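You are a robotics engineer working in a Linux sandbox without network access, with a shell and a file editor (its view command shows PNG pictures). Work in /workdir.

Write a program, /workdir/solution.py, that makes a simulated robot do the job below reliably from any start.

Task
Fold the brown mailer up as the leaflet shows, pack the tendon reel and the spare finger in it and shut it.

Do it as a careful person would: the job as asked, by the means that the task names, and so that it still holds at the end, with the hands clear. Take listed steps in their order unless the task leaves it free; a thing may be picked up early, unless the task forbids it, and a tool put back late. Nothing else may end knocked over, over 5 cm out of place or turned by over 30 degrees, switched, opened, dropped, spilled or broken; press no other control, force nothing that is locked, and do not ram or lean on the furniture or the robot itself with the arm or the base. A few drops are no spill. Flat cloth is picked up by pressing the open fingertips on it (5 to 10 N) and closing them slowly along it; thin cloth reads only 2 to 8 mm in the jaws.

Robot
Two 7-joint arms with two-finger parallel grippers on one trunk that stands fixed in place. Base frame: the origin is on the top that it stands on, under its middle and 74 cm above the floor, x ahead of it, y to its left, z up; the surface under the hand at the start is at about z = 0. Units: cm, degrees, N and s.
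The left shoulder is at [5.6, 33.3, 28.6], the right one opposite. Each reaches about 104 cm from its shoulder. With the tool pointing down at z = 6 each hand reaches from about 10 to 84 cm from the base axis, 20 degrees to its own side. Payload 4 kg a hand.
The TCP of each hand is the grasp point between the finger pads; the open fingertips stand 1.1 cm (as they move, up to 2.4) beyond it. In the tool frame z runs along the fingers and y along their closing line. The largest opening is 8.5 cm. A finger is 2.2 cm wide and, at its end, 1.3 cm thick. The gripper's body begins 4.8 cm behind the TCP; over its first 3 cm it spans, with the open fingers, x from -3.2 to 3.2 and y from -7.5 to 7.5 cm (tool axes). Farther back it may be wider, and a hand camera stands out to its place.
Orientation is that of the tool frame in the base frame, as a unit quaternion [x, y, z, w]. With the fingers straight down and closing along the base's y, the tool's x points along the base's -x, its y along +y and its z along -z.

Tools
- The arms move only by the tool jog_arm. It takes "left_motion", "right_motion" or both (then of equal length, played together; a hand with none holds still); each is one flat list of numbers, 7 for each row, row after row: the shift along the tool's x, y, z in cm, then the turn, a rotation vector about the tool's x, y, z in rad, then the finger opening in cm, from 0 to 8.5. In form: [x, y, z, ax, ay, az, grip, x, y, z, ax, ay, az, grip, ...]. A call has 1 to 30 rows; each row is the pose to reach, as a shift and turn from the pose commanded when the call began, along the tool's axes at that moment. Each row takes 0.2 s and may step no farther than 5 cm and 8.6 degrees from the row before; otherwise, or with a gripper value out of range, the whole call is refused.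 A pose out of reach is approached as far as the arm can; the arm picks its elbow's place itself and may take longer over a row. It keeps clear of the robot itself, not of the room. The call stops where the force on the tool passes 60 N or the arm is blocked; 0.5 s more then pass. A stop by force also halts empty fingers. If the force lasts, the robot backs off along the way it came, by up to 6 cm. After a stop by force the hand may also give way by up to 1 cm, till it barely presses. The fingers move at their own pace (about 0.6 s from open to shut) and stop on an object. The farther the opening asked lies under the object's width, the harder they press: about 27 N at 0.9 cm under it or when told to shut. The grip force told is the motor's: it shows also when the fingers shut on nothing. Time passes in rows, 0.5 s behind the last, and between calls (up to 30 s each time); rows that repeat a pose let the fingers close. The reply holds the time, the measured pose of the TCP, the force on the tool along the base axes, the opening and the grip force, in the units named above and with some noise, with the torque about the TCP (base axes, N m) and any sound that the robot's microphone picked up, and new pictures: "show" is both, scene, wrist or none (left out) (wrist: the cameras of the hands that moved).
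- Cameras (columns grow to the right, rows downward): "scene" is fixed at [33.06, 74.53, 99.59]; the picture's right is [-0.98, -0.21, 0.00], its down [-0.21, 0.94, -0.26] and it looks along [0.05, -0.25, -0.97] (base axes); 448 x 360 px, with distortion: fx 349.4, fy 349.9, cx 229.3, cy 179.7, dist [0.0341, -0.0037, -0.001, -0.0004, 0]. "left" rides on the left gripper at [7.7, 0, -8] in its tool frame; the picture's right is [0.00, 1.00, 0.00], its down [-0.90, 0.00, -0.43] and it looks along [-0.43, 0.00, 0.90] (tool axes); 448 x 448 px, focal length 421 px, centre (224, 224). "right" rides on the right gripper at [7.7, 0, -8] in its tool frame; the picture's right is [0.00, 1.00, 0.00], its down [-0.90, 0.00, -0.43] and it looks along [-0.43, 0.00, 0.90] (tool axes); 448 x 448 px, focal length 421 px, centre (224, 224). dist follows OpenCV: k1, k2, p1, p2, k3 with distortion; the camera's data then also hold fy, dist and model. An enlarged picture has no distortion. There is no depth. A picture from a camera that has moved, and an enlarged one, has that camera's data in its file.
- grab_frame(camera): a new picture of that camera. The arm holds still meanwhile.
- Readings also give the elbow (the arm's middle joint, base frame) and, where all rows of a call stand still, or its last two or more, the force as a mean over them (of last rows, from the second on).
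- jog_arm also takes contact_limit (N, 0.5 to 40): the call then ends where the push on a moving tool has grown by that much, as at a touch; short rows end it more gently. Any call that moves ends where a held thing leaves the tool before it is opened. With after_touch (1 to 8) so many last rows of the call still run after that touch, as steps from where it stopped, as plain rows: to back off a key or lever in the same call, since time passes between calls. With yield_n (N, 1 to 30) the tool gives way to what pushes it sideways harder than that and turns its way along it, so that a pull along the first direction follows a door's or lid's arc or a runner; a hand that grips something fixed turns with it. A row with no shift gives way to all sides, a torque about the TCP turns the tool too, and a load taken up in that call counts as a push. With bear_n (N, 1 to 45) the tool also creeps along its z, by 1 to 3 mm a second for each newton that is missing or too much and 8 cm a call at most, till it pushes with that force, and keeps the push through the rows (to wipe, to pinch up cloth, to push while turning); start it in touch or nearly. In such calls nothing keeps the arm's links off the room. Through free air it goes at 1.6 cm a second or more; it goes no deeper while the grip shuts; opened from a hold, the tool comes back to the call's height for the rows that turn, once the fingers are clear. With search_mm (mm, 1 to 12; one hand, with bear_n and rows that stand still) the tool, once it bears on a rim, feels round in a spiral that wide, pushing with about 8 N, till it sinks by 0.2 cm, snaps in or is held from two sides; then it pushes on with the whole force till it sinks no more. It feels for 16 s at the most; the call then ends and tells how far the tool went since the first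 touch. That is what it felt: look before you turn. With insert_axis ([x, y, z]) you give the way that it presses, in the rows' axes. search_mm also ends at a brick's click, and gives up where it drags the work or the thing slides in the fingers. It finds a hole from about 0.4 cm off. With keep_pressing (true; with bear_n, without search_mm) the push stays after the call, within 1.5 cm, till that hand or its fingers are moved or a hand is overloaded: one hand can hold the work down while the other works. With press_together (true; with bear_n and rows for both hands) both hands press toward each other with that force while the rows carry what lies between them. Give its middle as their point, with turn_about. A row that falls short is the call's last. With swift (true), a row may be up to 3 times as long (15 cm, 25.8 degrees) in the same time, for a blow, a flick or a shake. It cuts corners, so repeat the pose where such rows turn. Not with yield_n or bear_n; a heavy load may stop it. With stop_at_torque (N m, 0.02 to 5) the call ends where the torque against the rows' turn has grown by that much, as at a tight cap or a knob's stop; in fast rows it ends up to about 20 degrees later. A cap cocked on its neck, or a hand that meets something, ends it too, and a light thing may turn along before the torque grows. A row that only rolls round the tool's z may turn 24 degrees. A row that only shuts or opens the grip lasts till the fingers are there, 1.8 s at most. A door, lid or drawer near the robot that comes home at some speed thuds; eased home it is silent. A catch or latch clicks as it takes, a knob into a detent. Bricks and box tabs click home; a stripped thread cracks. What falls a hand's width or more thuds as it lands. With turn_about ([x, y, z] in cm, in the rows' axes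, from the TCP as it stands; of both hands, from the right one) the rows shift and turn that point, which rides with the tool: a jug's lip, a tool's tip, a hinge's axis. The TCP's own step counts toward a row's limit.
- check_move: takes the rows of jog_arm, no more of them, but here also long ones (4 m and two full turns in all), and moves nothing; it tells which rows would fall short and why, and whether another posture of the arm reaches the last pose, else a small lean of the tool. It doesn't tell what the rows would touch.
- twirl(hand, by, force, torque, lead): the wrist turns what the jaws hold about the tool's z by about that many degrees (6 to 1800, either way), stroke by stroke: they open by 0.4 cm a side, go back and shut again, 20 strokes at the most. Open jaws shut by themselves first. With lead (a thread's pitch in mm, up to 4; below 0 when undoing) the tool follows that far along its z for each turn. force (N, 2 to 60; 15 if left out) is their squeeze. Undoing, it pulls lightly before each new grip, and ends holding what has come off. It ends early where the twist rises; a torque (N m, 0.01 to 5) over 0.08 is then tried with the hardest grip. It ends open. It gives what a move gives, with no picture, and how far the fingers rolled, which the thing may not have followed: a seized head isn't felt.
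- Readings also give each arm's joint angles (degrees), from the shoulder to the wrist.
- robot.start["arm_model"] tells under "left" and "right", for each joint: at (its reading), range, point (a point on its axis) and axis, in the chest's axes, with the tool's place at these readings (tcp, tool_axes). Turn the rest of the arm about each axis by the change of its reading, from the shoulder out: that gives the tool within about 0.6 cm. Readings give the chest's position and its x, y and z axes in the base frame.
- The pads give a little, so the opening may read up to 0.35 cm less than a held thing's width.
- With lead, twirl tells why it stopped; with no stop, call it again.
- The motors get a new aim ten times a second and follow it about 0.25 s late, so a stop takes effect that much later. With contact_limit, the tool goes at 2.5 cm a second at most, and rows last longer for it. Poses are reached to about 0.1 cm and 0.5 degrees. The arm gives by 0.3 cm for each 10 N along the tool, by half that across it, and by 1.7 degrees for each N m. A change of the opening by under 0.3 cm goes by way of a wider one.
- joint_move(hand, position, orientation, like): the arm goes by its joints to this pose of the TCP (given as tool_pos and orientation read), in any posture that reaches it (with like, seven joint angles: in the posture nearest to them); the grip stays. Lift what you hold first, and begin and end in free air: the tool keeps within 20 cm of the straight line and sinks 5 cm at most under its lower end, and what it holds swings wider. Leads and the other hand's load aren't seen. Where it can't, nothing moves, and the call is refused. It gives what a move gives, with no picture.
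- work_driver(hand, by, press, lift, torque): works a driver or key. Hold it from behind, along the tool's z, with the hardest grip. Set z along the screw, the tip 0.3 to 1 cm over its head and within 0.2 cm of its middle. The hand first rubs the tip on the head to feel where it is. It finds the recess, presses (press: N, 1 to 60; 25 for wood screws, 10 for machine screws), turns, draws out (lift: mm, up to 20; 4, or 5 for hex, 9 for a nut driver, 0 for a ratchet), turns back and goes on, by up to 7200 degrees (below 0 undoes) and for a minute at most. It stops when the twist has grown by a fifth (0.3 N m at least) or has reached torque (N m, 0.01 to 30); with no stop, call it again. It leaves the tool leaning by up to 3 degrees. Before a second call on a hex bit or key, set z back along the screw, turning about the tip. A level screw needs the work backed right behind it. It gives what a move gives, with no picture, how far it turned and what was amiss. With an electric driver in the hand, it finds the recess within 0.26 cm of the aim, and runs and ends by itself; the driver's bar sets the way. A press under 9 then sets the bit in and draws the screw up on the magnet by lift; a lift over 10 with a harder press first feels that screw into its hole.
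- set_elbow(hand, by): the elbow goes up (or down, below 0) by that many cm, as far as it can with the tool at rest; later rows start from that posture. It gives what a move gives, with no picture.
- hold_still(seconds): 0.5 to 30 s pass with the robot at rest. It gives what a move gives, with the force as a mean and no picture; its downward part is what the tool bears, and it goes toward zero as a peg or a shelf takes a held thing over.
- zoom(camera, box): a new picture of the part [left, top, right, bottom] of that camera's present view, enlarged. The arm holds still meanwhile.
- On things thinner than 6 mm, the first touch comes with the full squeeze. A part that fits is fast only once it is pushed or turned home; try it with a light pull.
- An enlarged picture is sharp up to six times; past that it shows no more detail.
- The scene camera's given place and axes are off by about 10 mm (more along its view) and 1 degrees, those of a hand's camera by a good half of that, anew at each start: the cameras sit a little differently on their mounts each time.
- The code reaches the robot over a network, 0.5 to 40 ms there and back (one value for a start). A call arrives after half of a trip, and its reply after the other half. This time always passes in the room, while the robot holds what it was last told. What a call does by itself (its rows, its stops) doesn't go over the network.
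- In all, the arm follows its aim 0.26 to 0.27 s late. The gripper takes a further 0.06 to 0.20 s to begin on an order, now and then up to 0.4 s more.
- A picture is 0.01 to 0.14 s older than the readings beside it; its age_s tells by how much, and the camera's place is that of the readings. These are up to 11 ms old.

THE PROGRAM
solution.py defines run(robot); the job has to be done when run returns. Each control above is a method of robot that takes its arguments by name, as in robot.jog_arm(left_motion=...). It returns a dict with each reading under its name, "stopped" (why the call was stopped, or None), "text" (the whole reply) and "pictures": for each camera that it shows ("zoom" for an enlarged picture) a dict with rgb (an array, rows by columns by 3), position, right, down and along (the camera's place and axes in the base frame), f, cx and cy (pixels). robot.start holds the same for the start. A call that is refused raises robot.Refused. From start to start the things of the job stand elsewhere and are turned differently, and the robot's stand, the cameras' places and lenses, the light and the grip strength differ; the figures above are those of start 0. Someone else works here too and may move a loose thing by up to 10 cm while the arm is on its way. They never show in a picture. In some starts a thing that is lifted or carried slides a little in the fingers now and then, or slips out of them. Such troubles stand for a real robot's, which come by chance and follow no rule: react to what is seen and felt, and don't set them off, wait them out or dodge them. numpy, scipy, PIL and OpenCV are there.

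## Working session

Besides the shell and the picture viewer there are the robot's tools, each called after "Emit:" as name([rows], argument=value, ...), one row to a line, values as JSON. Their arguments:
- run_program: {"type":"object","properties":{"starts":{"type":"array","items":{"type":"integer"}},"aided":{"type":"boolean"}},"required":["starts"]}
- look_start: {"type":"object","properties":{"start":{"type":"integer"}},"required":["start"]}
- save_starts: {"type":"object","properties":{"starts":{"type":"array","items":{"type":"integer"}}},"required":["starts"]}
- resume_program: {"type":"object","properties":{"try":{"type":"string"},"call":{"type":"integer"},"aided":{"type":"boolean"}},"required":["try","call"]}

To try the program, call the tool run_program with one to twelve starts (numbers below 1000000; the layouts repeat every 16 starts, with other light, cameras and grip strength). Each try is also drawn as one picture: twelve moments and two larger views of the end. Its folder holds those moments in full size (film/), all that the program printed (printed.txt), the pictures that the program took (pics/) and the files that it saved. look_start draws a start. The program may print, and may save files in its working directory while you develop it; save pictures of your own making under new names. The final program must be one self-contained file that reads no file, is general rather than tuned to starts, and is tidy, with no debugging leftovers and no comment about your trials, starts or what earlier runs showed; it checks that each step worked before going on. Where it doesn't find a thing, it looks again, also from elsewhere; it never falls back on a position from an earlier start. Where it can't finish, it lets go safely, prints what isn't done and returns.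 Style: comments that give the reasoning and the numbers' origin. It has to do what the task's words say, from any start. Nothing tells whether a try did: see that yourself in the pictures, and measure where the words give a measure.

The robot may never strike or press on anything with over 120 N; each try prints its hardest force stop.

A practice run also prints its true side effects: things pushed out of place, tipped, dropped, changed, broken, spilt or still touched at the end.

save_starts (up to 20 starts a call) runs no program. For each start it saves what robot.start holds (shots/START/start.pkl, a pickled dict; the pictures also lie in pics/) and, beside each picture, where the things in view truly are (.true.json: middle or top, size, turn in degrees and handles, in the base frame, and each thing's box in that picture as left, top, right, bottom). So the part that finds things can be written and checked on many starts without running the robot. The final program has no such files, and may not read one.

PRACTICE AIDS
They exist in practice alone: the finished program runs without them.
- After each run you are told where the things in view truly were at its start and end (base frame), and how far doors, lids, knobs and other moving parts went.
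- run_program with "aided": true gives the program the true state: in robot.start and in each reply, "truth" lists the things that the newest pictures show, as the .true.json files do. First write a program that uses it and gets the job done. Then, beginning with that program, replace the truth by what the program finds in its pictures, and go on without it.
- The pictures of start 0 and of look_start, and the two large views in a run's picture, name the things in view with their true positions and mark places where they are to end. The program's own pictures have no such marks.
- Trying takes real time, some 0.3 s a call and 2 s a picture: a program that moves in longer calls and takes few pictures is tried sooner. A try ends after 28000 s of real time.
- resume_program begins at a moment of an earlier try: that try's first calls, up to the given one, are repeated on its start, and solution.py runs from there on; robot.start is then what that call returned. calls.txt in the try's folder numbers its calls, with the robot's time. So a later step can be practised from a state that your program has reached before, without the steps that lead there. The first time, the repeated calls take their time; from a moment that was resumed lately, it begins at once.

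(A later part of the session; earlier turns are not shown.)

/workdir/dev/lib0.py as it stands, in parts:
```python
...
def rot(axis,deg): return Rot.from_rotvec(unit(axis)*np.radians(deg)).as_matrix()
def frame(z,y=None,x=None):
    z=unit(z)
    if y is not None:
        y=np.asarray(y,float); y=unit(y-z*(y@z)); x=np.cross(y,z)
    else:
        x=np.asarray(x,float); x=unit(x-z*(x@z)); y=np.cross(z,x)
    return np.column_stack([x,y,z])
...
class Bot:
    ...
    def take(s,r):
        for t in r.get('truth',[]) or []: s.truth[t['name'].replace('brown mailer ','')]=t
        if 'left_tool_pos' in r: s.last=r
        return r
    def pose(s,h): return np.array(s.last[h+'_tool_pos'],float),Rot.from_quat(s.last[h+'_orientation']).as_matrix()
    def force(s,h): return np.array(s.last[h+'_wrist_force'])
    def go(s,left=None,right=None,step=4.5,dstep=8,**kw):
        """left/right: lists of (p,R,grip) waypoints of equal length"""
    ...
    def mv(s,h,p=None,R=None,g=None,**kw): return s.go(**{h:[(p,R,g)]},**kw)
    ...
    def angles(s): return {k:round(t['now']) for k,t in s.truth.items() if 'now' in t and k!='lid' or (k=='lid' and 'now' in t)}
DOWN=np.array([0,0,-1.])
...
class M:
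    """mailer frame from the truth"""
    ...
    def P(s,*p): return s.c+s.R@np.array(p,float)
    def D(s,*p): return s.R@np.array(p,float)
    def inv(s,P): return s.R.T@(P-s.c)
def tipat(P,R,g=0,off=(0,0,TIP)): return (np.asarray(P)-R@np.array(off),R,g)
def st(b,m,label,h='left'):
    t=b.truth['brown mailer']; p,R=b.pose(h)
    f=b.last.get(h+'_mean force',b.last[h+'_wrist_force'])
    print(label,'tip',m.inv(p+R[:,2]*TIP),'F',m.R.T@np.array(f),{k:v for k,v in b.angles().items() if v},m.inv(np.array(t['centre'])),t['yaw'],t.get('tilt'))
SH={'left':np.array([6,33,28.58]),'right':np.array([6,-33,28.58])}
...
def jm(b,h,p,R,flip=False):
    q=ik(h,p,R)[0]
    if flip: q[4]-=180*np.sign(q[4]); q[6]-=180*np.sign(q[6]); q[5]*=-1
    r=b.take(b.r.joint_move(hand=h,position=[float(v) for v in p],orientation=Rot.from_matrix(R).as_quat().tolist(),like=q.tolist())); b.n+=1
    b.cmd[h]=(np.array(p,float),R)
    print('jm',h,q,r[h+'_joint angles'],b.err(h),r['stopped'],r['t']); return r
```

Emit:
run_program(starts=[4], aided=true)

```text
start 4: the program ran to its end; ended at 127 s after 56 calls; force stops 0; side effects: wh mailer is still touched; picture: runs/010_start4/film.png
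truly, at the start (base frame, cm): brown mailer middle [29.5, 40.4, 0.1], turned 173.0 degrees; tendon reel middle [62.4, 61.5, 0.9], turned -93.0 degrees; brown mailer inside top [29.4, 40.0, 0.3], turned 173.0 degrees; spare finger middle [40.8, 59.9, 1.0], turned 36.0 degrees; brown mailer tuck flap middle [26.6, 16.7, 0.1], turned to -0.0 degrees (shut 90.0, open 0.0); brown mailer left lid wing middle [37.4, 23.1, 0.1], turned to 0.0 degrees (shut 90.0, open 0.0); brown mailer lid middle [27.5, 24.3, 0.1], turned to -0.0 degrees (shut 90.0, open 0.0); brown mailer left front ear middle [41.0, 47.0, 0.1], turned to -0.0 degrees (shut 90.0, open 0.0); brown mailer left back ear middle [39.1, 31.1, 0.1], turned to 0.0 degrees (shut 90.0, open 0.0); brown mailer front wall middle [30.4, 48.4, 0.1], turned to 0.0 degrees (shut 90.0, open 0.0); brown mailer left outer wall middle [41.1, 38.9, 0.1], turned to -0.0 degrees (shut 90.0, open 0.0); brown mailer left wall top middle [44.4, 38.6, 0.1], turned to -0.0 degrees (shut 90.0, open 0.0); brown mailer back wall middle [28.5, 32.3, 0.1], turned to -0.0 degrees (shut 90.0, open 0.0); brown mailer left inner wall middle [47.6, 38.2, 0.1], turned to -0.0 degrees (shut 90.0, open 0.0); brown mailer right lid wing middle [17.6, 25.5, 0.1], turned to 0.0 degrees (shut 90.0, open 0.0); brown mailer right front ear middle [19.8, 49.6, 0.1], turned to -0.0 degrees (shut 90.0, open 0.0)
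truly, at the end (base frame, cm): brown mailer middle [29.3, 39.9, 0.1], turned 171.0 degrees; tendon reel middle [62.4, 61.5, 0.9], turned -93.0 degrees; brown mailer inside top [29.3, 39.6, 0.3], turned 171.0 degrees; spare finger middle [40.8, 59.9, 1.0], turned 36.0 degrees; brown mailer back wall middle [28.1, 31.9, 0.1], turned to 0.0 degrees (shut 90.0, open 0.0); brown mailer front wall middle [30.5, 48.0, 0.1], turned to -0.0 degrees (shut 90.0, open 0.0); brown mailer left front ear middle [41.0, 46.3, 0.1], turned to 0.0 degrees (shut 90.0, open 0.0); brown mailer right back ear middle [17.6, 33.6, 0.1], turned to 0.0 degrees (shut 90.0, open 0.0); brown mailer right outer wall middle [17.7, 41.7, 0.1], turned to 0.0 degrees (shut 90.0, open 0.0); brown mailer lid middle [26.9, 24.0, 0.1], turned to -0.0 degrees (shut 90.0, open 0.0); brown mailer left back ear middle [38.7, 30.5, 0.1], turned to 0.0 degrees (shut 90.0, open 0.0); brown mailer left outer wall middle [40.9, 38.2, 0.1], turned to 0.0 degrees (shut 90.0, open 0.0); brown mailer right wall top middle [14.4, 42.2, 0.1], turned to -0.0 degrees (shut 90.0, open 0.0); brown mailer right front ear middle [20.0, 49.4, 0.1], turned to 0.0 degrees (shut 90.0, open 0.0); brown mailer right lid wing middle [17.1, 25.4, 0.1], turned to 0.0 degrees (shut 90.0, open 0.0); brown mailer left wall top middle [44.2, 37.7, 0.1], turned to -0.0 degrees (shut 90.0, open 0.0)
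truly, parts that move: brown mailer tuck flap turns from 90 (shut) to 0 (open) degrees: -0 at the start, -0 to -0 on the way, -0 at the end; brown mailer left lid wing turns from 90 (shut) to 0 (open) degrees: 0 at the start, 0 to 0 on the way, 0 at the end; brown mailer lid turns from 90 (shut) to 0 (open) degrees: -0 at the start, -0 to -0 on the way, -0 at the end; brown mailer left front ear turns from 90 (shut) to 0 (open) degrees: -0 at the start, -0 to -0 on the way, 0 at the end; brown mailer left back ear turns from 90 (shut) to 0 (open) degrees: 0 at the start, 0 to 0 on the way, 0 at the end; brown mailer front wall turns from 90 (shut) to 0 (open) degrees: 0 at the start, 0 to 0 on the way, -0 at the end; brown mailer left outer wall turns from 90 (shut) to 0 (open) degrees: -0 at the start, -0 to -0 on the way, 0 at the end; brown mailer left wall top turns from 90 (shut) to 0 (open) degrees: -0 at the start, -0 to -0 on the way, -0 at the end

y-11 tip [ -4.   -12.14   3.44] F [ 0.02 -0.01 -0.2 ] {} [0.14 0.52 0.1 ] 171.0 0
y-8 tip [-4.  -9.2  3.4] F [ 0.    0.15 -0.18] {} [0.14 0.52 0.1 ] 171.0 0
hold tip [1.97 2.96 0.58] F [0.39 1.76 5.2 ] {} [0.14 0.52 0.1 ] 171.0 0
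y-7 tip [-3.95 -8.15  3.4 ] F [-0.03  0.14 -0.03] {} [0.14 0.52 0.1 ] 171.0 0
y-6 tip [-3.95 -7.15  3.45] F [0.   0.32 0.19] {} [0.14 0.52 0.1 ] 171.0 0
y-5.3 tip [-4.   -6.48  3.4 ] F [-0.04 -0.13 -0.13] {} [0.14 0.52 0.1 ] 171.0 0
y-6 tip [-3.98 -7.17  3.43] F [-0.28 -0.08 -0.04] {} [0.14 0.52 0.1 ] 171.0 0
y-7 tip [-3.98 -8.21  3.46] F [ 0.08  0.05 -0.08] {} [0.14 0.52 0.1 ] 171.0 0
y-8 tip [-3.92 -9.2   3.37] F [ 0.12 -0.2  -0.18] {} [0.14 0.52 0.1 ] 171.0 0
y-9 tip [ -3.94 -10.17   3.39] F [-0.1  -0.3  -0.02] {} [0.14 0.52 0.1 ] 171.0 0
y-9 tip [ -3.95 -10.17   3.39] F [-0.27  0.18 -0.18] {} [0.14 0.52 0.1 ] 171.0 0
y-6 tip [-4.   -7.17  3.37] F [-0.23  0.29  0.2 ] {} [0.14 0.52 0.1 ] 171.0 0
y-5 tip [-3.96 -6.23  3.37] F [ 0.11  0.12 -0.16] {} [0.14 0.52 0.1 ] 171.0 0
y-4 tip [-3.93 -5.21  3.35] F [ 0.06  0.1  -0.1 ] {} [0.14 0.52 0.1 ] 171.0 0
y-3 tip [-3.99 -4.18  3.41] F [0.16 0.05 0.12] {} [0.14 0.52 0.1 ] 171.0 0
y-4 tip [-4.02 -5.17  3.45] F [-0.05  0.06 -0.02] {} [0.14 0.52 0.1 ] 171.0 0
y-5 tip [-3.97 -6.16  3.35] F [-0.14 -0.47  0.02] {} [0.14 0.52 0.1 ] 171.0 0
y-6 tip [-3.99 -7.14  3.38] F [ 0.01 -0.07  0.06] {} [0.14 0.52 0.1 ] 171.0 0
y-7 tip [-4.02 -8.13  3.39] F [-0.01 -0.08  0.18] {} [0.14 0.52 0.1 ] 171.0 0
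y-9 tip [ -3.98 -10.16   3.4 ] F [-0.11 -0.01  0.14] {} [0.14 0.52 0.1 ] 171.0 0
y-5 tip [-3.95 -6.15  3.15] F [0.04 0.25 0.02] {} [0.14 0.52 0.1 ] 171.0 0
y-3 tip [-4.02 -4.21  3.15] F [0.04 0.1  0.02] {} [0.14 0.52 0.1 ] 171.0 0
y-2 tip [-4.   -3.2   3.12] F [ 0.18  0.02 -0.03] {} [0.14 0.52 0.1 ] 171.0 0
y-1 tip [-3.97 -2.2   3.12] F [-0.06  0.12  0.07] {} [0.14 0.52 0.1 ] 171.0 0
y-2 tip [-3.98 -3.16  3.12] F [-0.2  -0.13  0.13] {} [0.14 0.52 0.1 ] 171.0 0
y-3 tip [-3.92 -4.15  3.13] F [ 0.19 -0.26 -0.01] {} [0.14 0.52 0.1 ] 171.0 0
y-4 tip [-3.96 -5.21  3.13] F [-0.14  0.01 -0.07] {} [0.14 0.52 0.1 ] 171.0 0
y-5 tip [-3.88 -6.19  3.16] F [-0.   -0.29  0.01] {} [0.14 0.52 0.1 ] 171.0 0
y-6 tip [-3.92 -7.25  3.17] F [ 0.11 -0.17 -0.11] {} [0.14 0.52 0.1 ] 171.0 0
y-7 tip [-3.96 -8.19  3.09] F [ 0.29 -0.   -0.17] {} [0.14 0.52 0.1 ] 171.0 0
y-9 tip [ -4.   -10.19   3.08] F [ 0.25 -0.12 -0.02] {} [0.14 0.52 0.1 ] 171.0 0
later tip [ -4.01 -10.2    3.09] F [-0.05  0.02 -0.02] {} [0.14 0.52 0.1 ] 171.0 0
```

```bash
cd /workdir; head -n 28 runs/010_start4/printed.txt | cut -c1-150
```

```text
jm right [ 65.35  24.79  -0.    89.46 -18.26  39.27 -60.11] [65.9, 24.6, 0.9, 89.7, -18.9, 39.2, -59.3] (array([-0.03, -0.06,  0.01]), array([ 0.03, -
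hold tip [ 2.   -2.57  0.59] F [0.9  0.92 5.2 ] {} [0.  0.  0.1] 173.0 0
table tip [ -4.02 -13.1   -0.  ] F [ 0.68 -0.62 -0.3 ] {} [0.  0.  0.1] 173.0 0
up tip [ -4.02 -13.09  -0.  ] F [-0.25  1.18  1.4 ] {} [0.  0.  0.1] 173.0 0
edge tip [ -4.05 -11.68   0.05] F [ 0.73 -1.02  1.1 ] {} [0.14 0.52 0.1 ] 171.0 0
[ -4.05 -11.68   2.45]
arc0 tip [ -4.05 -11.73   0.06] F [-0.15 -0.01 -0.1 ] {} [0.14 0.52 0.1 ] 171.0 0
arc5 tip [ -4.02 -11.65   0.52] F [ 0.07 -0.11  0.48] {} [0.14 0.52 0.1 ] 171.0 0
arc10 tip [ -4.02 -11.61   1.04] F [-0.1  -0.06 -0.16] {} [0.14 0.52 0.1 ] 171.0 0
arc20 tip [ -3.99 -11.28   2.05] F [ 0.21 -0.1   0.21] {} [0.14 0.52 0.1 ] 171.0 0
arc30 tip [ -3.95 -10.88   2.99] F [ 0.25 -0.01  0.23] {} [0.14 0.52 0.1 ] 171.0 0
arc40 tip [ -4.04 -10.31   3.76] F [0.11 0.33 0.13] {} [0.14 0.52 0.1 ] 171.0 0
arc50 tip [-4.01 -9.52  4.42] F [ 0.04 -0.07  0.22] {} [0.14 0.52 0.1 ] 171.0 0
y-8.3 tip [-4.02 -9.54  4.29] F [0.06 0.18 0.09] {} [0.14 0.52 0.1 ] 171.0 0
y-7 tip [-3.95 -8.16  4.27] F [-0.01  0.03 -0.08] {} [0.14 0.52 0.1 ] 171.0 0
y-8 tip [-3.98 -9.19  4.29] F [ 0.13  0.14 -0.08] {} [0.14 0.52 0.1 ] 171.0 0
y-9 tip [ -3.99 -10.15   4.28] F [ 0.02 -0.13 -0.02] {} [0.14 0.52 0.1 ] 171.0 0
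y-10 tip [ -3.94 -11.11   4.31] F [ 0.    0.07 -0.07] {} [0.14 0.52 0.1 ] 171.0 0
y-11 tip [ -4.   -12.14   3.44] F [ 0.02 -0.01 -0.2 ] {} [0.14 0.52 0.1 ] 171.0 0
y-8 tip [-4.  -9.2  3.4] F [ 0.    0.15 -0.18] {} [0.14 0.52 0.1 ] 171.0 0
hold tip [1.97 2.96 0.58] F [0.39 1.76 5.2 ] {} [0.14 0.52 0.1 ] 171.0 0
y-7 tip [-3.95 -8.15  3.4 ] F [-0.03  0.14 -0.03] {} [0.14 0.52 0.1 ] 171.0 0
y-6 tip [-3.95 -7.15  3.45] F [0.   0.32 0.19] {} [0.14 0.52 0.1 ] 171.0 0
y-5.3 tip [-4.   -6.48  3.4 ] F [-0.04 -0.13 -0.13] {} [0.14 0.52 0.1 ] 171.0 0
y-6 tip [-3.98 -7.17  3.43] F [-0.28 -0.08 -0.04] {} [0.14 0.52 0.1 ] 171.0 0
y-7 tip [-3.98 -8.21  3.46] F [ 0.08  0.05 -0.08] {} [0.14 0.52 0.1 ] 171.0 0
y-8 tip [-3.92 -9.2   3.37] F [ 0.12 -0.2  -0.18] {} [0.14 0.52 0.1 ] 171.0 0
y-9 tip [ -3.94 -10.17   3.39] F [-0.1  -0.3  -0.02] {} [0.14 0.52 0.1 ] 171.0 0
```

```bash
cd /workdir; cat > dev/e3.py <<'E'
def run(robot):
    b=Bot(robot); m=M(b)
    Rr=frame(m.D(0,-.5,-.87),y=m.D(-1,0,0))
    if Rr[2,0]<0: Rr=Rr@rot([0,0,1],180)
    Rl=frame(DOWN,x=m.D(0,-1,0))
    op=dict(g=8.5,off=(-1.1,0,1.1))
    jm(b,"right",*tipat(m.P(0,15,25),Rr)[:2])
    b.go(right=[tipat(m.P(-1.5,5,25),Rr,**op),tipat(m.P(-1.5,-1.5,1.),Rr,**op)],left=[tipat(m.P(-3,-14,20),Rl),tipat(m.P(-3,-13,1),Rl)])
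    def hold():
        b.mv('right',b.cmd['right'][0]+[0,0,-1.5],contact_limit=3,step=.3); b.mv('right',b.cmd['right'][0]+[0,0,-.7]); st(b,m,'hold','right')
    hold()
    r=b.mv('left',b.cmd['left'][0]+[0,0,-1.5],contact_limit=2,step=.2); st(b,m,'table')
    z=b.pose('left')[0][2]
    p=b.pose('left')[0]; b.mv('left',[p[0],p[1],z+0.04]); st(b,m,'up')
    b.mv('left',b.cmd['left'][0]+m.D(0,1.5,0),contact_limit=3,step=.15); st(b,m,'edge')
    p0=b.cmd['left'][0]; print(m.inv(p0)); L=6.0
    for a in(0,5,10,20,30,40,50):
        t=np.radians(a); r=L-0.05-0.1*a/60
        b.go(left=[(p0+m.D(0,L-r*np.cos(t),r*np.sin(t)),None,None)]*4); st(b,m,f'arc{a}')
    if b.angles()['front wall']<30: return
    def at(y,z): b.go(left=[tipat(m.P(-3,y-1.1,z),Rl)]*6); st(b,m,f'y{y}')
    for y in(-8.3,-7.5,-8,-9,-10): at(y,4.3)
    at(-11,3.5); at(-8,3.5)
    b.go(right=[tipat(m.P(-1.5,-1.5,1.),Rr,**op),tipat(m.P(-1.5,4.5,1.),Rr,**op)]);hold()
    for y in(-7,-6,-5.3,-6,-7,-8,-9): at(y,3.5)
    b.take(robot.hold_still(seconds=5)); st(b,m,'later')
    for y in(-6,-5,-4,-3,-4,-5,-6,-7,-9): at(y,3.5)
    for y in(-5,-3,-2,-1,-2,-3,-4,-5,-6,-7,-9): at(y,3.2)
    b.take(robot.hold_still(seconds=10)); st(b,m,'later')
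E
./mk dev/lib0.py dev/e3.py
```

```text
(no output)
```

Emit:
run_program(starts=[4], aided=true)

```text
start 4: the program ran to its end; ended at 27 s after 14 calls; force stops 0; side effects: none; picture: runs/011_start4/film.png
truly, at the start (base frame, cm): brown mailer middle [29.5, 40.4, 0.1], turned 173.0 degrees; tendon reel middle [62.4, 61.5, 0.9], turned -93.0 degrees; brown mailer inside top [29.4, 40.0, 0.3], turned 173.0 degrees; spare finger middle [40.8, 59.9, 1.0], turned 36.0 degrees; brown mailer tuck flap middle [26.6, 16.7, 0.1], turned to -0.0 degrees (shut 90.0, open 0.0); brown mailer left lid wing middle [37.4, 23.1, 0.1], turned to 0.0 degrees (shut 90.0, open 0.0); brown mailer lid middle [27.5, 24.3, 0.1], turned to -0.0 degrees (shut 90.0, open 0.0); brown mailer left front ear middle [41.0, 47.0, 0.1], turned to -0.0 degrees (shut 90.0, open 0.0); brown mailer left back ear middle [39.1, 31.1, 0.1], turned to 0.0 degrees (shut 90.0, open 0.0); brown mailer front wall middle [30.4, 48.4, 0.1], turned to 0.0 degrees (shut 90.0, open 0.0); brown mailer left outer wall middle [41.1, 38.9, 0.1], turned to -0.0 degrees (shut 90.0, open 0.0); brown mailer left wall top middle [44.4, 38.6, 0.1], turned to -0.0 degrees (shut 90.0, open 0.0); brown mailer back wall middle [28.5, 32.3, 0.1], turned to -0.0 degrees (shut 90.0, open 0.0); brown mailer left inner wall middle [47.6, 38.2, 0.1], turned to -0.0 degrees (shut 90.0, open 0.0); brown mailer right lid wing middle [17.6, 25.5, 0.1], turned to 0.0 degrees (shut 90.0, open 0.0); brown mailer right front ear middle [19.8, 49.6, 0.1], turned to -0.0 degrees (shut 90.0, open 0.0)
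truly, at the end (base frame, cm): brown mailer middle [29.3, 39.7, 0.1], turned 171.0 degrees; tendon reel middle [62.4, 61.5, 0.9], turned -93.0 degrees; spare finger middle [40.8, 59.9, 1.0], turned 36.0 degrees; brown mailer front wall middle [30.5, 47.8, 0.2], turned to 1.3 degrees (shut 90.0, open 0.0); brown mailer left front ear middle [41.0, 46.1, 0.2], turned to 0.0 degrees (shut 90.0, open 0.0); brown mailer left outer wall middle [40.9, 38.0, 0.1], turned to 0.0 degrees (shut 90.0, open 0.0); brown mailer back wall middle [28.1, 31.7, 0.1], turned to -0.0 degrees (shut 90.0, open 0.0); brown mailer right front ear middle [19.9, 49.2, 0.2], turned to 0.0 degrees (shut 90.0, open 0.0); brown mailer left wall top middle [44.2, 37.5, 0.1], turned to -0.0 degrees (shut 90.0, open 0.0); brown mailer right outer wall middle [17.7, 41.5, 0.1], turned to 0.0 degrees (shut 90.0, open 0.0); brown mailer left back ear middle [38.6, 30.3, 0.1], turned to 0.0 degrees (shut 90.0, open 0.0); brown mailer right back ear middle [17.6, 33.4, 0.1], turned to 0.0 degrees (shut 90.0, open 0.0); brown mailer left inner wall middle [47.4, 37.0, 0.1], turned to -0.0 degrees (shut 90.0, open 0.0); brown mailer right wall top middle [14.4, 42.0, 0.1], turned to -0.0 degrees (shut 90.0, open 0.0); brown mailer lid middle [26.9, 23.8, 0.1], turned to 0.0 degrees (shut 90.0, open 0.0); brown mailer right inner wall middle [11.2, 42.5, 0.1], turned to -0.0 degrees (shut 90.0, open 0.0)
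truly, parts that move: brown mailer tuck flap turns from 90 (shut) to 0 (open) degrees: -0 at the start, -0 to -0 on the way, -0 at the end; brown mailer left lid wing turns from 90 (shut) to 0 (open) degrees: 0 at the start, 0 to 0 on the way, 0 at the end; brown mailer lid turns from 90 (shut) to 0 (open) degrees: -0 at the start, -0 to -0 on the way, 0 at the end; brown mailer left front ear turns from 90 (shut) to 0 (open) degrees: -0 at the start, -0 to -0 on the way, 0 at the end; brown mailer left back ear turns from 90 (shut) to 0 (open) degrees: 0 at the start, 0 to 0 on the way, 0 at the end; brown mailer front wall turns from 90 (shut) to 0 (open) degrees: 0 at the start, 0 to 1.3 on the way, 1.3 at the end; brown mailer left outer wall turns from 90 (shut) to 0 (open) degrees: -0 at the start, -0 to -0 on the way, 0 at the end; brown mailer left wall top turns from 90 (shut) to 0 (open) degrees: -0 at the start, -0 to -0 on the way, -0 at the end
jm right [ 64.94  24.87   0.    89.25 -14.49  38.13  27.28] [63.7, 25.0, -1.6, 89.2, -13.4, 37.9, 26.9] (array([ 0.03,  0.02, -0.03]), array([-0.02, -0.21,  0.23])) None 5.8
hold tip [-1.51 -3.32 -0.37] F [0.54 2.18 7.5 ] {} [ 0.01 -0.1   0.1 ] 173.0 0
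table tip [ -3.04 -13.13   0.  ] F [ 0.67 -0.52 -0.4 ] {} [ 0.01 -0.1   0.1 ] 173.0 0
up tip [ -3.04 -13.12   0.  ] F [ 0.2  -0.78  0.8 ] {} [ 0.01 -0.1   0.1 ] 173.0 0
edge tip [ -3.05 -11.62   0.11] F [-0.09 -0.92 -0.9 ] {} [0.13 0.62 0.1 ] 172.0 0
[ -3.03 -11.64   2.44]
arc0 tip [ -3.02 -11.62   0.11] F [-0.08 -0.15  0.2 ] {} [0.13 0.62 0.1 ] 172.0 0
arc5 tip [ -3.03 -11.49   0.55] F [-0.05 -0.39  0.2 ] {'front wall': 1} [0.11 0.72 0.1 ] 171.0 0
arc10 tip [ -3.02 -11.47   1.1 ] F [-0.06  0.29 -0.17] {'front wall': 1} [0.11 0.72 0.1 ] 171.0 0
arc20 tip [ -2.98 -11.18   2.09] F [-0.12 -0.02  0.38] {'front wall': 1} [0.11 0.72 0.1 ] 171.0 0
arc30 tip [ -2.97 -10.67   2.99] F [-0.03 -0.02  0.33] {'front wall': 1} [0.11 0.72 0.1 ] 171.0 0
arc40 tip [ -3.05 -10.27   3.81] F [ 0.15 -3.11 -1.59] {'front wall': 1} [0.11 0.72 0.1 ] 171.0 0
arc50 tip [-3.08 -9.76  4.43] F [-0.04 -8.79 -3.96] {'front wall': 1} [0.11 0.72 0.1 ] 171.0 0
```

```bash
cd /workdir; head -n 28 runs/011_start4/printed.txt | cut -c1-150
```

```text
jm right [ 64.94  24.87   0.    89.25 -14.49  38.13  27.28] [63.7, 25.0, -1.6, 89.2, -13.4, 37.9, 26.9] (array([ 0.03,  0.02, -0.03]), array([-0.02, -
hold tip [-1.51 -3.32 -0.37] F [0.54 2.18 7.5 ] {} [ 0.01 -0.1   0.1 ] 173.0 0
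table tip [ -3.04 -13.13   0.  ] F [ 0.67 -0.52 -0.4 ] {} [ 0.01 -0.1   0.1 ] 173.0 0
up tip [ -3.04 -13.12   0.  ] F [ 0.2  -0.78  0.8 ] {} [ 0.01 -0.1   0.1 ] 173.0 0
edge tip [ -3.05 -11.62   0.11] F [-0.09 -0.92 -0.9 ] {} [0.13 0.62 0.1 ] 172.0 0
[ -3.03 -11.64   2.44]
arc0 tip [ -3.02 -11.62   0.11] F [-0.08 -0.15  0.2 ] {} [0.13 0.62 0.1 ] 172.0 0
arc5 tip [ -3.03 -11.49   0.55] F [-0.05 -0.39  0.2 ] {'front wall': 1} [0.11 0.72 0.1 ] 171.0 0
arc10 tip [ -3.02 -11.47   1.1 ] F [-0.06  0.29 -0.17] {'front wall': 1} [0.11 0.72 0.1 ] 171.0 0
arc20 tip [ -2.98 -11.18   2.09] F [-0.12 -0.02  0.38] {'front wall': 1} [0.11 0.72 0.1 ] 171.0 0
arc30 tip [ -2.97 -10.67   2.99] F [-0.03 -0.02  0.33] {'front wall': 1} [0.11 0.72 0.1 ] 171.0 0
arc40 tip [ -3.05 -10.27   3.81] F [ 0.15 -3.11 -1.59] {'front wall': 1} [0.11 0.72 0.1 ] 171.0 0
arc50 tip [-3.08 -9.76  4.43] F [-0.04 -8.79 -3.96] {'front wall': 1} [0.11 0.72 0.1 ] 171.0 0
```

```bash
cd /workdir; python3 - <<'E'
s=open('dev/lib0.py').read()
s=s.replace("""m.R.T@np.array(f),{""","""m.R.T@np.array(f),'o',m.R.T@b.force('right' if h=='left' else 'left'),{""")
open('dev/lib0.py','w').write(s)
s=open('dev/e3.py').read()
s=s.replace("""b.mv('right',b.cmd['right'][0]+[0,0,-.7]); st(b,m,'hold','right')""","""b.go(right=[(None,None,None)]*6,bear_n=15,keep_pressing=True,insert_axis=(Rr.T@DOWN).tolist()); st(b,m,'hold','right')""")
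s=s.replace("m.P(-1.5,-1.5,1.)","m.P(-1.5,0,1.)").replace("m.D(0,-.5,-.87)","m.D(0,-.6,-.8)")
open('dev/e3.py','w').write(s)
E
./mk dev/lib0.py dev/e3.py
```

```text
(no output)
```

Emit:
run_program(starts=[4], aided=true)

```text
start 4: the program ran to its end; ended at 28 s after 14 calls; force stops 0; side effects: wh mailer is still touched; picture: runs/012_start4/film.png
truly, at the start (base frame, cm): brown mailer middle [29.5, 40.4, 0.1], turned 173.0 degrees; tendon reel middle [62.4, 61.5, 0.9], turned -93.0 degrees; brown mailer inside top [29.4, 40.0, 0.3], turned 173.0 degrees; spare finger middle [40.8, 59.9, 1.0], turned 36.0 degrees; brown mailer tuck flap middle [26.6, 16.7, 0.1], turned to -0.0 degrees (shut 90.0, open 0.0); brown mailer left lid wing middle [37.4, 23.1, 0.1], turned to 0.0 degrees (shut 90.0, open 0.0); brown mailer lid middle [27.5, 24.3, 0.1], turned to -0.0 degrees (shut 90.0, open 0.0); brown mailer left front ear middle [41.0, 47.0, 0.1], turned to -0.0 degrees (shut 90.0, open 0.0); brown mailer left back ear middle [39.1, 31.1, 0.1], turned to 0.0 degrees (shut 90.0, open 0.0); brown mailer front wall middle [30.4, 48.4, 0.1], turned to 0.0 degrees (shut 90.0, open 0.0); brown mailer left outer wall middle [41.1, 38.9, 0.1], turned to -0.0 degrees (shut 90.0, open 0.0); brown mailer left wall top middle [44.4, 38.6, 0.1], turned to -0.0 degrees (shut 90.0, open 0.0); brown mailer back wall middle [28.5, 32.3, 0.1], turned to -0.0 degrees (shut 90.0, open 0.0); brown mailer left inner wall middle [47.6, 38.2, 0.1], turned to -0.0 degrees (shut 90.0, open 0.0); brown mailer right lid wing middle [17.6, 25.5, 0.1], turned to 0.0 degrees (shut 90.0, open 0.0); brown mailer right front ear middle [19.8, 49.6, 0.1],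 turned to -0.0 degrees (shut 90.0, open 0.0)
truly, at the end (base frame, cm): brown mailer middle [29.5, 40.6, 0.1], turned 173.0 degrees; tendon reel middle [62.4, 61.5, 0.9], turned -93.0 degrees; brown mailer inside top [29.5, 40.2, 0.3], turned 173.0 degrees; spare finger middle [40.8, 59.9, 1.0], turned 36.0 degrees; brown mailer front wall middle [30.5, 48.7, 0.1], turned to 0.2 degrees (shut 90.0, open 0.0); brown mailer back wall middle [28.6, 32.5, 0.1], turned to 0.0 degrees (shut 90.0, open 0.0); brown mailer left outer wall middle [41.2, 39.2, 0.1], turned to 0.0 degrees (shut 90.0, open 0.0); brown mailer left front ear middle [41.1, 47.2, 0.1], turned to 0.0 degrees (shut 90.0, open 0.0); brown mailer left back ear middle [39.2, 31.4, 0.1], turned to 0.0 degrees (shut 90.0, open 0.0); brown mailer right outer wall middle [17.9, 42.0, 0.1], turned to 0.1 degrees (shut 90.0, open 0.0); brown mailer left wall top middle [44.5, 38.8, 0.1], turned to -0.0 degrees (shut 90.0, open 0.0); brown mailer right front ear middle [19.9, 49.8, 0.1], turned to 0.0 degrees (shut 90.0, open 0.0); brown mailer right back ear middle [18.0, 34.0, 0.1], turned to 0.0 degrees (shut 90.0, open 0.0); brown mailer right wall top middle [14.6, 42.4, 0.1], turned to -0.0 degrees (shut 90.0, open 0.0); brown mailer lid middle [27.6, 24.5, 0.1], turned to -0.0 degrees (shut 90.0, open 0.0); brown mailer left inner wall middle [47.7, 38.4, 0.1], turned to -0.0 degrees (shut 90.0, open 0.0)
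truly, parts that move: brown mailer tuck flap turns from 90 (shut) to 0 (open) degrees: -0 at the start, -0 to -0 on the way, -0 at the end; brown mailer left lid wing turns from 90 (shut) to 0 (open) degrees: 0 at the start, 0 to 0 on the way, 0 at the end; brown mailer lid turns from 90 (shut) to 0 (open) degrees: -0 at the start, -0 to -0 on the way, -0 at the end; brown mailer left front ear turns from 90 (shut) to 0 (open) degrees: -0 at the start, -0 to -0 on the way, 0 at the end; brown mailer left back ear turns from 90 (shut) to 0 (open) degrees: 0 at the start, 0 to 0 on the way, 0 at the end; brown mailer front wall turns from 90 (shut) to 0 (open) degrees: 0 at the start, 0 to 5 on the way, 0.2 at the end; brown mailer left outer wall turns from 90 (shut) to 0 (open) degrees: -0 at the start, -0 to -0 on the way, 0 at the end; brown mailer left wall top turns from 90 (shut) to 0 (open) degrees: -0 at the start, -0 to -0 on the way, -0 at the end
jm right [ 63.54  22.36   0.    97.85 -26.17  26.94  39.44] [63.1, 22.4, -0.3, 97.9, -26.4, 26.9, 40.2] (array([ 0.01, -0.04, -0.04]), array([ 0.05, -0.05,  0.23])) None 5.2
hold tip [-1.54 -2.02 -0.18] F [ 0.81  3.66 11.41] o [-0.44 -0.56 -0.1 ] {} [ 0.02 -0.2   0.1 ] 173.0 0
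table tip [ -3.02 -13.15   0.02] F [-0.1  -0.01 -0.3 ] o [-0.11  4.22 15.  ] {} [ 0.02 -0.2   0.1 ] 173.0 0
up tip [ -3.01 -13.14   0.02] F [ 0.3  -0.77  0.7 ] o [ 0.89  5.05 16.1 ] {} [ 0.02 -0.2   0.1 ] 173.0 0
edge tip [ -2.97 -12.46   0.08] F [ 0.09 -0.69 -0.3 ] o [ 1.3  5.  15.3] {'front wall': 1} [ 0.02 -0.2   0.1 ] 173.0 0
[ -2.96 -12.46   2.48]
arc0 tip [ -2.97 -12.46   0.07] F [-0.23 -0.37 -0.07] o [ 0.64  4.61 14.7 ] {} [ 0.02 -0.2   0.1 ] 173.0 0
arc5 tip [ -2.99 -12.45   0.52] F [ 0.16 -2.43 -1.12] o [ 0.58  4.3  15.7 ] {'front wall': 5} [ 0.02 -0.2   0.1 ] 173.0 0
arc10 tip [ -2.99 -12.29   0.99] F [-0.11  0.01  0.01] o [ 0.51  4.9  14.7 ] {} [ 0.02 -0.2   0.1 ] 173.0 0
arc20 tip [ -3.01 -12.     2.08] F [ 0.27  0.11 -0.11] o [ 1.21  4.88 15.1 ] {} [ 0.02 -0.2   0.1 ] 173.0 0
arc30 tip [ -2.98 -11.6    2.98] F [-0.04 -0.26  0.26] o [ 0.61  3.2  15.8 ] {} [ 0.02 -0.2   0.1 ] 173.0 0
arc40 tip [ -2.96 -10.97   3.8 ] F [ 0.03  0.   -0.07] o [ 0.93  3.94 14.4 ] {} [ 0.02 -0.2   0.1 ] 173.0 0
arc50 tip [ -2.93 -10.3    4.52] F [0.05 0.33 0.18] o [ 1.47  3.61 15.3 ] {} [ 0.02 -0.2   0.1 ] 173.0 0
```

```bash
cd /workdir; head -n 32 runs/012_start4/printed.txt | cut -c1-150
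```

```text
jm right [ 63.54  22.36   0.    97.85 -26.17  26.94  39.44] [63.1, 22.4, -0.3, 97.9, -26.4, 26.9, 40.2] (array([ 0.01, -0.04, -0.04]), array([ 0.05, -
hold tip [-1.54 -2.02 -0.18] F [ 0.81  3.66 11.41] o [-0.44 -0.56 -0.1 ] {} [ 0.02 -0.2   0.1 ] 173.0 0
table tip [ -3.02 -13.15   0.02] F [-0.1  -0.01 -0.3 ] o [-0.11  4.22 15.  ] {} [ 0.02 -0.2   0.1 ] 173.0 0
up tip [ -3.01 -13.14   0.02] F [ 0.3  -0.77  0.7 ] o [ 0.89  5.05 16.1 ] {} [ 0.02 -0.2   0.1 ] 173.0 0
edge tip [ -2.97 -12.46   0.08] F [ 0.09 -0.69 -0.3 ] o [ 1.3  5.  15.3] {'front wall': 1} [ 0.02 -0.2   0.1 ] 173.0 0
[ -2.96 -12.46   2.48]
arc0 tip [ -2.97 -12.46   0.07] F [-0.23 -0.37 -0.07] o [ 0.64  4.61 14.7 ] {} [ 0.02 -0.2   0.1 ] 173.0 0
arc5 tip [ -2.99 -12.45   0.52] F [ 0.16 -2.43 -1.12] o [ 0.58  4.3  15.7 ] {'front wall': 5} [ 0.02 -0.2   0.1 ] 173.0 0
arc10 tip [ -2.99 -12.29   0.99] F [-0.11  0.01  0.01] o [ 0.51  4.9  14.7 ] {} [ 0.02 -0.2   0.1 ] 173.0 0
arc20 tip [ -3.01 -12.     2.08] F [ 0.27  0.11 -0.11] o [ 1.21  4.88 15.1 ] {} [ 0.02 -0.2   0.1 ] 173.0 0
arc30 tip [ -2.98 -11.6    2.98] F [-0.04 -0.26  0.26] o [ 0.61  3.2  15.8 ] {} [ 0.02 -0.2   0.1 ] 173.0 0
arc40 tip [ -2.96 -10.97   3.8 ] F [ 0.03  0.   -0.07] o [ 0.93  3.94 14.4 ] {} [ 0.02 -0.2   0.1 ] 173.0 0
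arc50 tip [ -2.93 -10.3    4.52] F [0.05 0.33 0.18] o [ 1.47  3.61 15.3 ] {} [ 0.02 -0.2   0.1 ] 173.0 0
```

```bash
cd /workdir; sed -i 's/bear_n=15/bear_n=25/; s/r=L-0.05-0.1\*a\/60/r=L-0.25-0.15*a\/60/; s/for a in(0,5,10,20,30,40,50)/for a in(0,5,10,15,20,30,40,50)/' dev/e3.py; ./mk dev/lib0.py dev/e3.py
```

```text
(no output)
```

Emit:
run_program(starts=[4], aided=true)

```text
start 4: the program ran to its end; ended at 107 s after 54 calls; force stops 0; side effects: wh mailer is still touched; picture: runs/013_start4/film.png
truly, at the start (base frame, cm): brown mailer middle [29.5, 40.4, 0.1], turned 173.0 degrees; tendon reel middle [62.4, 61.5, 0.9], turned -93.0 degrees; brown mailer inside top [29.4, 40.0, 0.3], turned 173.0 degrees; spare finger middle [40.8, 59.9, 1.0], turned 36.0 degrees; brown mailer tuck flap middle [26.6, 16.7, 0.1], turned to -0.0 degrees (shut 90.0, open 0.0); brown mailer left lid wing middle [37.4, 23.1, 0.1], turned to 0.0 degrees (shut 90.0, open 0.0); brown mailer lid middle [27.5, 24.3, 0.1], turned to -0.0 degrees (shut 90.0, open 0.0); brown mailer left front ear middle [41.0, 47.0, 0.1], turned to -0.0 degrees (shut 90.0, open 0.0); brown mailer left back ear middle [39.1, 31.1, 0.1], turned to 0.0 degrees (shut 90.0, open 0.0); brown mailer front wall middle [30.4, 48.4, 0.1], turned to 0.0 degrees (shut 90.0, open 0.0); brown mailer left outer wall middle [41.1, 38.9, 0.1], turned to -0.0 degrees (shut 90.0, open 0.0); brown mailer left wall top middle [44.4, 38.6, 0.1], turned to -0.0 degrees (shut 90.0, open 0.0); brown mailer back wall middle [28.5, 32.3, 0.1], turned to -0.0 degrees (shut 90.0, open 0.0); brown mailer left inner wall middle [47.6, 38.2, 0.1], turned to -0.0 degrees (shut 90.0, open 0.0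); brown mailer right lid wing middle [17.6, 25.5, 0.1], turned to 0.0 degrees (shut 90.0, open 0.0); brown mailer right front ear middle [19.8, 49.6, 0.1], turned to -0.0 degrees (shut 90.0, open 0.0)
truly, at the end (base frame, cm): brown mailer middle [29.3, 37.4, 0.1], turned 173.0 degrees; tendon reel middle [62.4, 61.5, 0.9], turned -93.0 degrees; brown mailer inside top [29.2, 37.0, 0.3], turned 173.0 degrees; spare finger middle [40.8, 59.9, 1.0], turned 36.0 degrees; brown mailer front wall middle [30.3, 45.1, 1.5], turned to 26.6 degrees (shut 90.0, open 0.0); brown mailer back wall middle [28.2, 29.3, 0.1], turned to 0.0 degrees (shut 90.0, open 0.0); brown mailer left outer wall middle [40.9, 35.9, 0.1], turned to 0.2 degrees (shut 90.0, open 0.0); brown mailer left front ear middle [40.9, 43.6, 1.4], turned to -0.0 degrees (shut 90.0, open 0.0); brown mailer left back ear middle [38.8, 28.1, 0.2], turned to 0.6 degrees (shut 90.0, open 0.0); brown mailer right outer wall middle [17.6, 38.9, 0.1], turned to 0.1 degrees (shut 90.0, open 0.0); brown mailer left wall top middle [44.2, 35.5, 0.1], turned to -0.1 degrees (shut 90.0, open 0.0); brown mailer right back ear middle [17.7, 30.9, 0.1], turned to 0.2 degrees (shut 90.0, open 0.0); brown mailer right front ear middle [19.7, 46.4, 1.4], turned to -0.0 degrees (shut 90.0, open 0.0); brown mailer lid middle [27.2, 21.4, 0.1], turned to -0.0 degrees (shut 90.0, open 0.0); brown mailer right wall top middle [14.4, 39.3, 0.1], turned to -0.0 degrees (shut 90.0, open 0.0); brown mailer left inner wall middle [47.4, 35.0, 0.1], turned to -0.1 degrees (shut 90.0, open 0.0)
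truly, parts that move: brown mailer tuck flap turns from 90 (shut) to 0 (open) degrees: -0 at the start, -0 to -0 on the way, -0 at the end; brown mailer left lid wing turns from 90 (shut) to 0 (open) degrees: 0 at the start, 0 to 0 on the way, 0 at the end; brown mailer lid turns from 90 (shut) to 0 (open) degrees: -0 at the start, -0 to -0 on the way, -0 at the end; brown mailer left front ear turns from 90 (shut) to 0 (open) degrees: -0 at the start, -0 to -0 on the way, -0 at the end; brown mailer left back ear turns from 90 (shut) to 0 (open) degrees: 0 at the start, 0 to 0.6 on the way, 0.6 at the end; brown mailer front wall turns from 90 (shut) to 0 (open) degrees: 0 at the start, 0 to 57.5 on the way, 26.6 at the end; brown mailer left outer wall turns from 90 (shut) to 0 (open) degrees: -0 at the start, -0 to 0.2 on the way, 0.2 at the end; brown mailer left wall top turns from 90 (shut) to 0 (open) degrees: -0 at the start, -0.1 to -0 on the way, -0.1 at the end
tip [-3.01 -4.08  3.41] F [-0.08 -0.01  0.04] o [ 1.32  7.32 24.3 ] {'left back ear': 1, 'front wall': 27} [-0.08  3.11  0.1 ] 173.0 0
y-4 tip [-3.06 -5.05  3.43] F [0.16 0.04 0.01] o [ 0.8   7.45 23.6 ] {'left back ear': 1, 'front wall': 27} [-0.08  3.11  0.1 ] 173.0 0
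y-5 tip [-3.06 -6.07  3.38] F [ 0.28 -0.29  0.1 ] o [ 1.08  6.78 24.3 ] {'left back ear': 1, 'front wall': 27} [-0.08  3.11  0.1 ] 173.0 0
y-6 tip [-3.08 -7.02  3.41] F [-0.06  0.13 -0.21] o [ 2.41  6.64 23.2 ] {'left back ear': 1, 'front wall': 27} [-0.08  3.11  0.1 ] 173.0 0
y-7 tip [-3.11 -8.08  3.36] F [ 0.04 -0.15  0.09] o [ 0.93  6.36 24.1 ] {'left back ear': 1, 'front wall': 27} [-0.18  3.1   0.1 ] 173.0 0
y-9 tip [ -3.06 -10.1    3.35] F [ 0.02 -0.01  0.18] o [ 1.2   5.79 24.2 ] {'left back ear': 1, 'front wall': 27} [-0.18  3.1   0.1 ] 173.0 0
y-5 tip [-3.01 -6.06  3.14] F [0.01 0.46 0.03] o [ 1.28  6.81 24.6 ] {'left back ear': 1, 'front wall': 27} [-0.18  3.1   0.1 ] 173.0 0
y-3 tip [-3.09 -4.08  3.15] F [-0.05  0.26 -0.05] o [ 1.65  6.25 23.5 ] {'left back ear': 1, 'front wall': 27} [-0.18  3.1   0.1 ] 173.0 0
y-2 tip [-3.07 -3.12  3.15] F [-0.1  -2.24 -0.54] o [ 1.48  6.83 24.1 ] {'left back ear': 1, 'front wall': 27} [-0.18  3.1   0.1 ] 173.0 0
y-1 tip [-3.21 -2.38  3.16] F [  0.81 -12.06  -3.35] o [ 0.81 13.9  25.4 ] {'left back ear': 1, 'front wall': 27} [-0.18  3.1   0.1 ] 173.0 0
y-2 tip [-3.11 -3.1   3.16] F [ 0.48 -2.01  1.32] o [ 0.44  7.91 25.8 ] {'left back ear': 1, 'front wall': 27} [-0.18  3.1   0.1 ] 173.0 0
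y-3 tip [-3.13 -4.06  3.16] F [-0.22 -0.28 -0.06] o [ 1.54  7.95 25.7 ] {'left back ear': 1, 'front wall': 27} [-0.18  3.1   0.1 ] 173.0 0
y-4 tip [-3.04 -5.1   3.06] F [0.22 0.11 0.14] o [ 1.19  6.7  25.8 ] {'left back ear': 1, 'front wall': 27} [-0.18  3.1   0.1 ] 173.0 0
y-5 tip [-3.1  -6.08  3.1 ] F [-0.02  0.11  0.  ] o [ 1.59  5.94 25.1 ] {'left back ear': 1, 'front wall': 27} [-0.18  3.1   0.1 ] 173.0 0
y-6 tip [-3.03 -7.07  3.16] F [ 0.12 -0.05 -0.16] o [ 1.29  6.71 25.3 ] {'left back ear': 1, 'front wall': 27} [-0.17  3.    0.1 ] 173.0 0
y-7 tip [-2.99 -8.14  3.11] F [0.09 0.08 0.11] o [ 1.42  6.52 25.7 ] {'left back ear': 1, 'front wall': 27} [-0.17  3.    0.1 ] 173.0 0
y-9 tip [ -3.02 -10.19   3.14] F [-0.03 -0.24  0.01] o [ 1.34  7.12 25.9 ] {'left back ear': 1, 'front wall': 27} [-0.17  3.    0.1 ] 173.0 0
later tip [ -3.02 -10.19   3.14] F [ 0.   -0.02  0.07] o [ 1.79  5.96 26.5 ] {'left back ear': 1, 'front wall': 27} [-0.17  3.    0.1 ] 173.0 0
```

```bash
cd /workdir; head -n 32 runs/013_start4/printed.txt | cut -c1-150
```

```text
jm right [ 63.54  22.36   0.    97.85 -26.17  26.94  39.44] [64.0, 22.4, 0.8, 97.7, -26.4, 27.2, 39.5] (array([ 0.05, -0.  ,  0.01]), array([-0.2 ,  0
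hold tip [-1.55 -2.07 -0.2 ] F [ 1.66  7.11 17.34] o [-0.45  0.35 -0.1 ] {} [-0.06 -0.31  0.1 ] 173.0 0
table tip [ -2.95 -13.17  -0.01] F [-0.45 -0.46  1.1 ] o [ 2.05  8.72 23.1 ] {} [-0.06 -0.31  0.1 ] 173.0 0
up tip [ -2.96 -13.06   0.03] F [ 0.3  -0.77  0.7 ] o [ 0.22  8.09 24.2 ] {} [-0.06 -0.31  0.1 ] 173.0 0
edge tip [ -2.97 -12.6    0.05] F [-0.06 -1.12  0.3 ] o [ 0.2   8.19 24.3 ] {} [-0.06 -0.31  0.1 ] 173.0 0
[ -2.97 -12.61   2.45]
arc0 tip [ -2.97 -12.6    0.  ] F [ 0.64 -3.84  0.14] o [ 1.75  7.87 24.5 ] {} [-0.06 -0.31  0.1 ] 173.0 0
arc5 tip [ -2.96 -12.58   0.43] F [ 0.39 -5.06 -0.49] o [ 1.44  7.94 24.4 ] {'front wall': 4} [-0.06 -0.31  0.1 ] 173.0 0
arc10 tip [ -2.98 -12.53   0.97] F [ 0.54 -5.19 -1.26] o [ 1.15  8.7  24.8 ] {'front wall': 9} [-0.06 -0.31  0.1 ] 173.0 0
arc15 tip [ -2.98 -12.43   1.44] F [ 1.8  -6.04 -1.52] o [ 0.85  8.67 24.5 ] {'front wall': 14} [-0.06 -0.31  0.1 ] 173.0 0
arc20 tip [ -3.02 -12.3    2.  ] F [ 0.45 -6.01 -1.03] o [ 1.07  8.49 23.5 ] {'front wall': 18} [-0.06 -0.31  0.1 ] 173.0 0
arc30 tip [ -3.02 -11.88   2.94] F [ 0.59 -6.67  0.36] o [ 0.9   8.27 23.7 ] {'front wall': 27} [-0.06 -0.31  0.1 ] 173.0 0
arc40 tip [ -3.03 -11.38   3.73] F [ 1.42 -7.41  2.4 ] o [ 1.95  7.9  23.2 ] {'front wall': 36} [-0.06 -0.31  0.1 ] 173.0 0
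arc50 tip [ -3.04 -10.68   4.51] F [ 1.43 -7.76  4.35] o [ 1.2   8.31 24.6 ] {'front wall': 46} [-0.06 -0.31  0.1 ] 173.0 0
y-8.3 tip [ -3.03 -10.23   4.83] F [  4.32 -13.1   12.51] o [ 2.2   8.33 24.5 ] {'front wall': 51} [-0.06 -0.31  0.1 ] 173.0 0
y-7.5 tip [-3.05 -9.66  5.2 ] F [  6.59 -16.36  21.84] o [ 0.91  8.17 25.6 ] {'front wall': 58} [-0.06 -0.31  0.1 ] 173.0 0
y-8 tip [-3.05 -9.97  5.01] F [  5.87 -14.06  16.48] o [ 1.16  8.61 24.  ] {'front wall': 54} [-0.06 -0.31  0.1 ] 173.0 0
y-9 tip [ -3.09 -10.56   4.55] F [ 2.34 -8.08  7.09] o [ 2.35  8.75 24.6 ] {'front wall': 47} [-0.06 -0.31  0.1 ] 173.0 0
y-10 tip [ -2.98 -11.09   4.27] F [0.28 0.24 0.11] o [ 1.21  8.21 25.2 ] {'front wall': 27} [-0.06 -0.31  0.1 ] 173.0 0
y-11 tip [ -3.02 -12.01   3.48] F [-0.04 -0.17 -0.35] o [ 1.11  9.   24.1 ] {'front wall': 27} [-0.06 -0.31  0.1 ] 173.0 0
y-8 tip [-3.05 -9.09  3.39] F [ 0.02  0.35 -0.24] o [ 1.19  7.5  24.8 ] {'front wall': 27} [-0.06 -0.31  0.1 ] 173.0 0
hold tip [-1.55  2.21 -0.21] F [ 1.46  7.09 18.5 ] o [ 0.35 -0.36  0.7 ] {'left back ear': 1, 'front wall': 27} [-0.09  3.21  0.1 ] 172.0 0
y-7 tip [-3.05 -8.19  3.41] F [-0.27  0.32 -0.18] o [ 2.09  8.42 25.1 ] {'left back ear': 1, 'front wall': 27} [-0.09  3.21  0.1 ] 172.0 0
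y-6 tip [-2.99 -7.09  3.45] F [0.05 0.16 0.14] o [ 1.03  9.7  25.2 ] {'left back ear': 1, 'front wall': 27} [-0.09  3.21  0.1 ] 172.0 0
y-5.3 tip [-3.02 -6.43  3.49] F [-0.14  0.06  0.07] o [ 1.01  8.99 25.4 ] {'left back ear': 1, 'front wall': 27} [-0.09  3.21  0.1 ] 172.0 0
y-6 tip [-3.03 -7.08  3.4 ] F [-0.06  0.01 -0.07] o [ 0.84  8.77 25.6 ] {'left back ear': 1, 'front wall': 27} [-0.09  3.21  0.1 ] 172.0 0
y-7 tip [-3.08 -8.07  3.46] F [ 0.12 -0.14  0.14] o [ 1.87  8.59 24.4 ] {'left back ear': 1, 'front wall': 27} [-0.09  3.21  0.1 ] 172.0 0
y-8 tip [-3.08 -9.09  3.4 ] F [ 0.06 -0.01  0.18] o [ 1.56  7.85 24.5 ] {'left back ear': 1, 'front wall': 27} [-0.09  3.21  0.1 ] 172.0 0
y-9 tip [ -3.   -10.1    3.38] F [ 0.22 -0.05 -0.26] o [ 1.45  8.74 24.6 ] {'left back ear': 1, 'front wall': 27} [-0.09  3.21  0.1 ] 172.0 0
later tip [ -2.99 -10.1    3.37] F [ 0.1  -0.02 -0.06] o [ 1.2   8.31 24.9 ] {'left back ear': 1, 'front wall': 27} [-0.09  3.21  0.1 ] 172.0 0
y-6 tip [-3.06 -7.1   3.36] F [-0.09  0.16 -0.14] o [ 1.92  8.19 24.6 ] {'left back ear': 1, 'front wall': 27} [-0.08  3.11  0.1 ] 173.0 0
y-5 tip [-3.02 -6.14  3.37] F [ 0.01 -0.06  0.  ] o [ 2.1   7.51 23.8 ] {'left back ear': 1, 'front wall': 27} [-0.08  3.11  0.1 ] 173.0 0
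```

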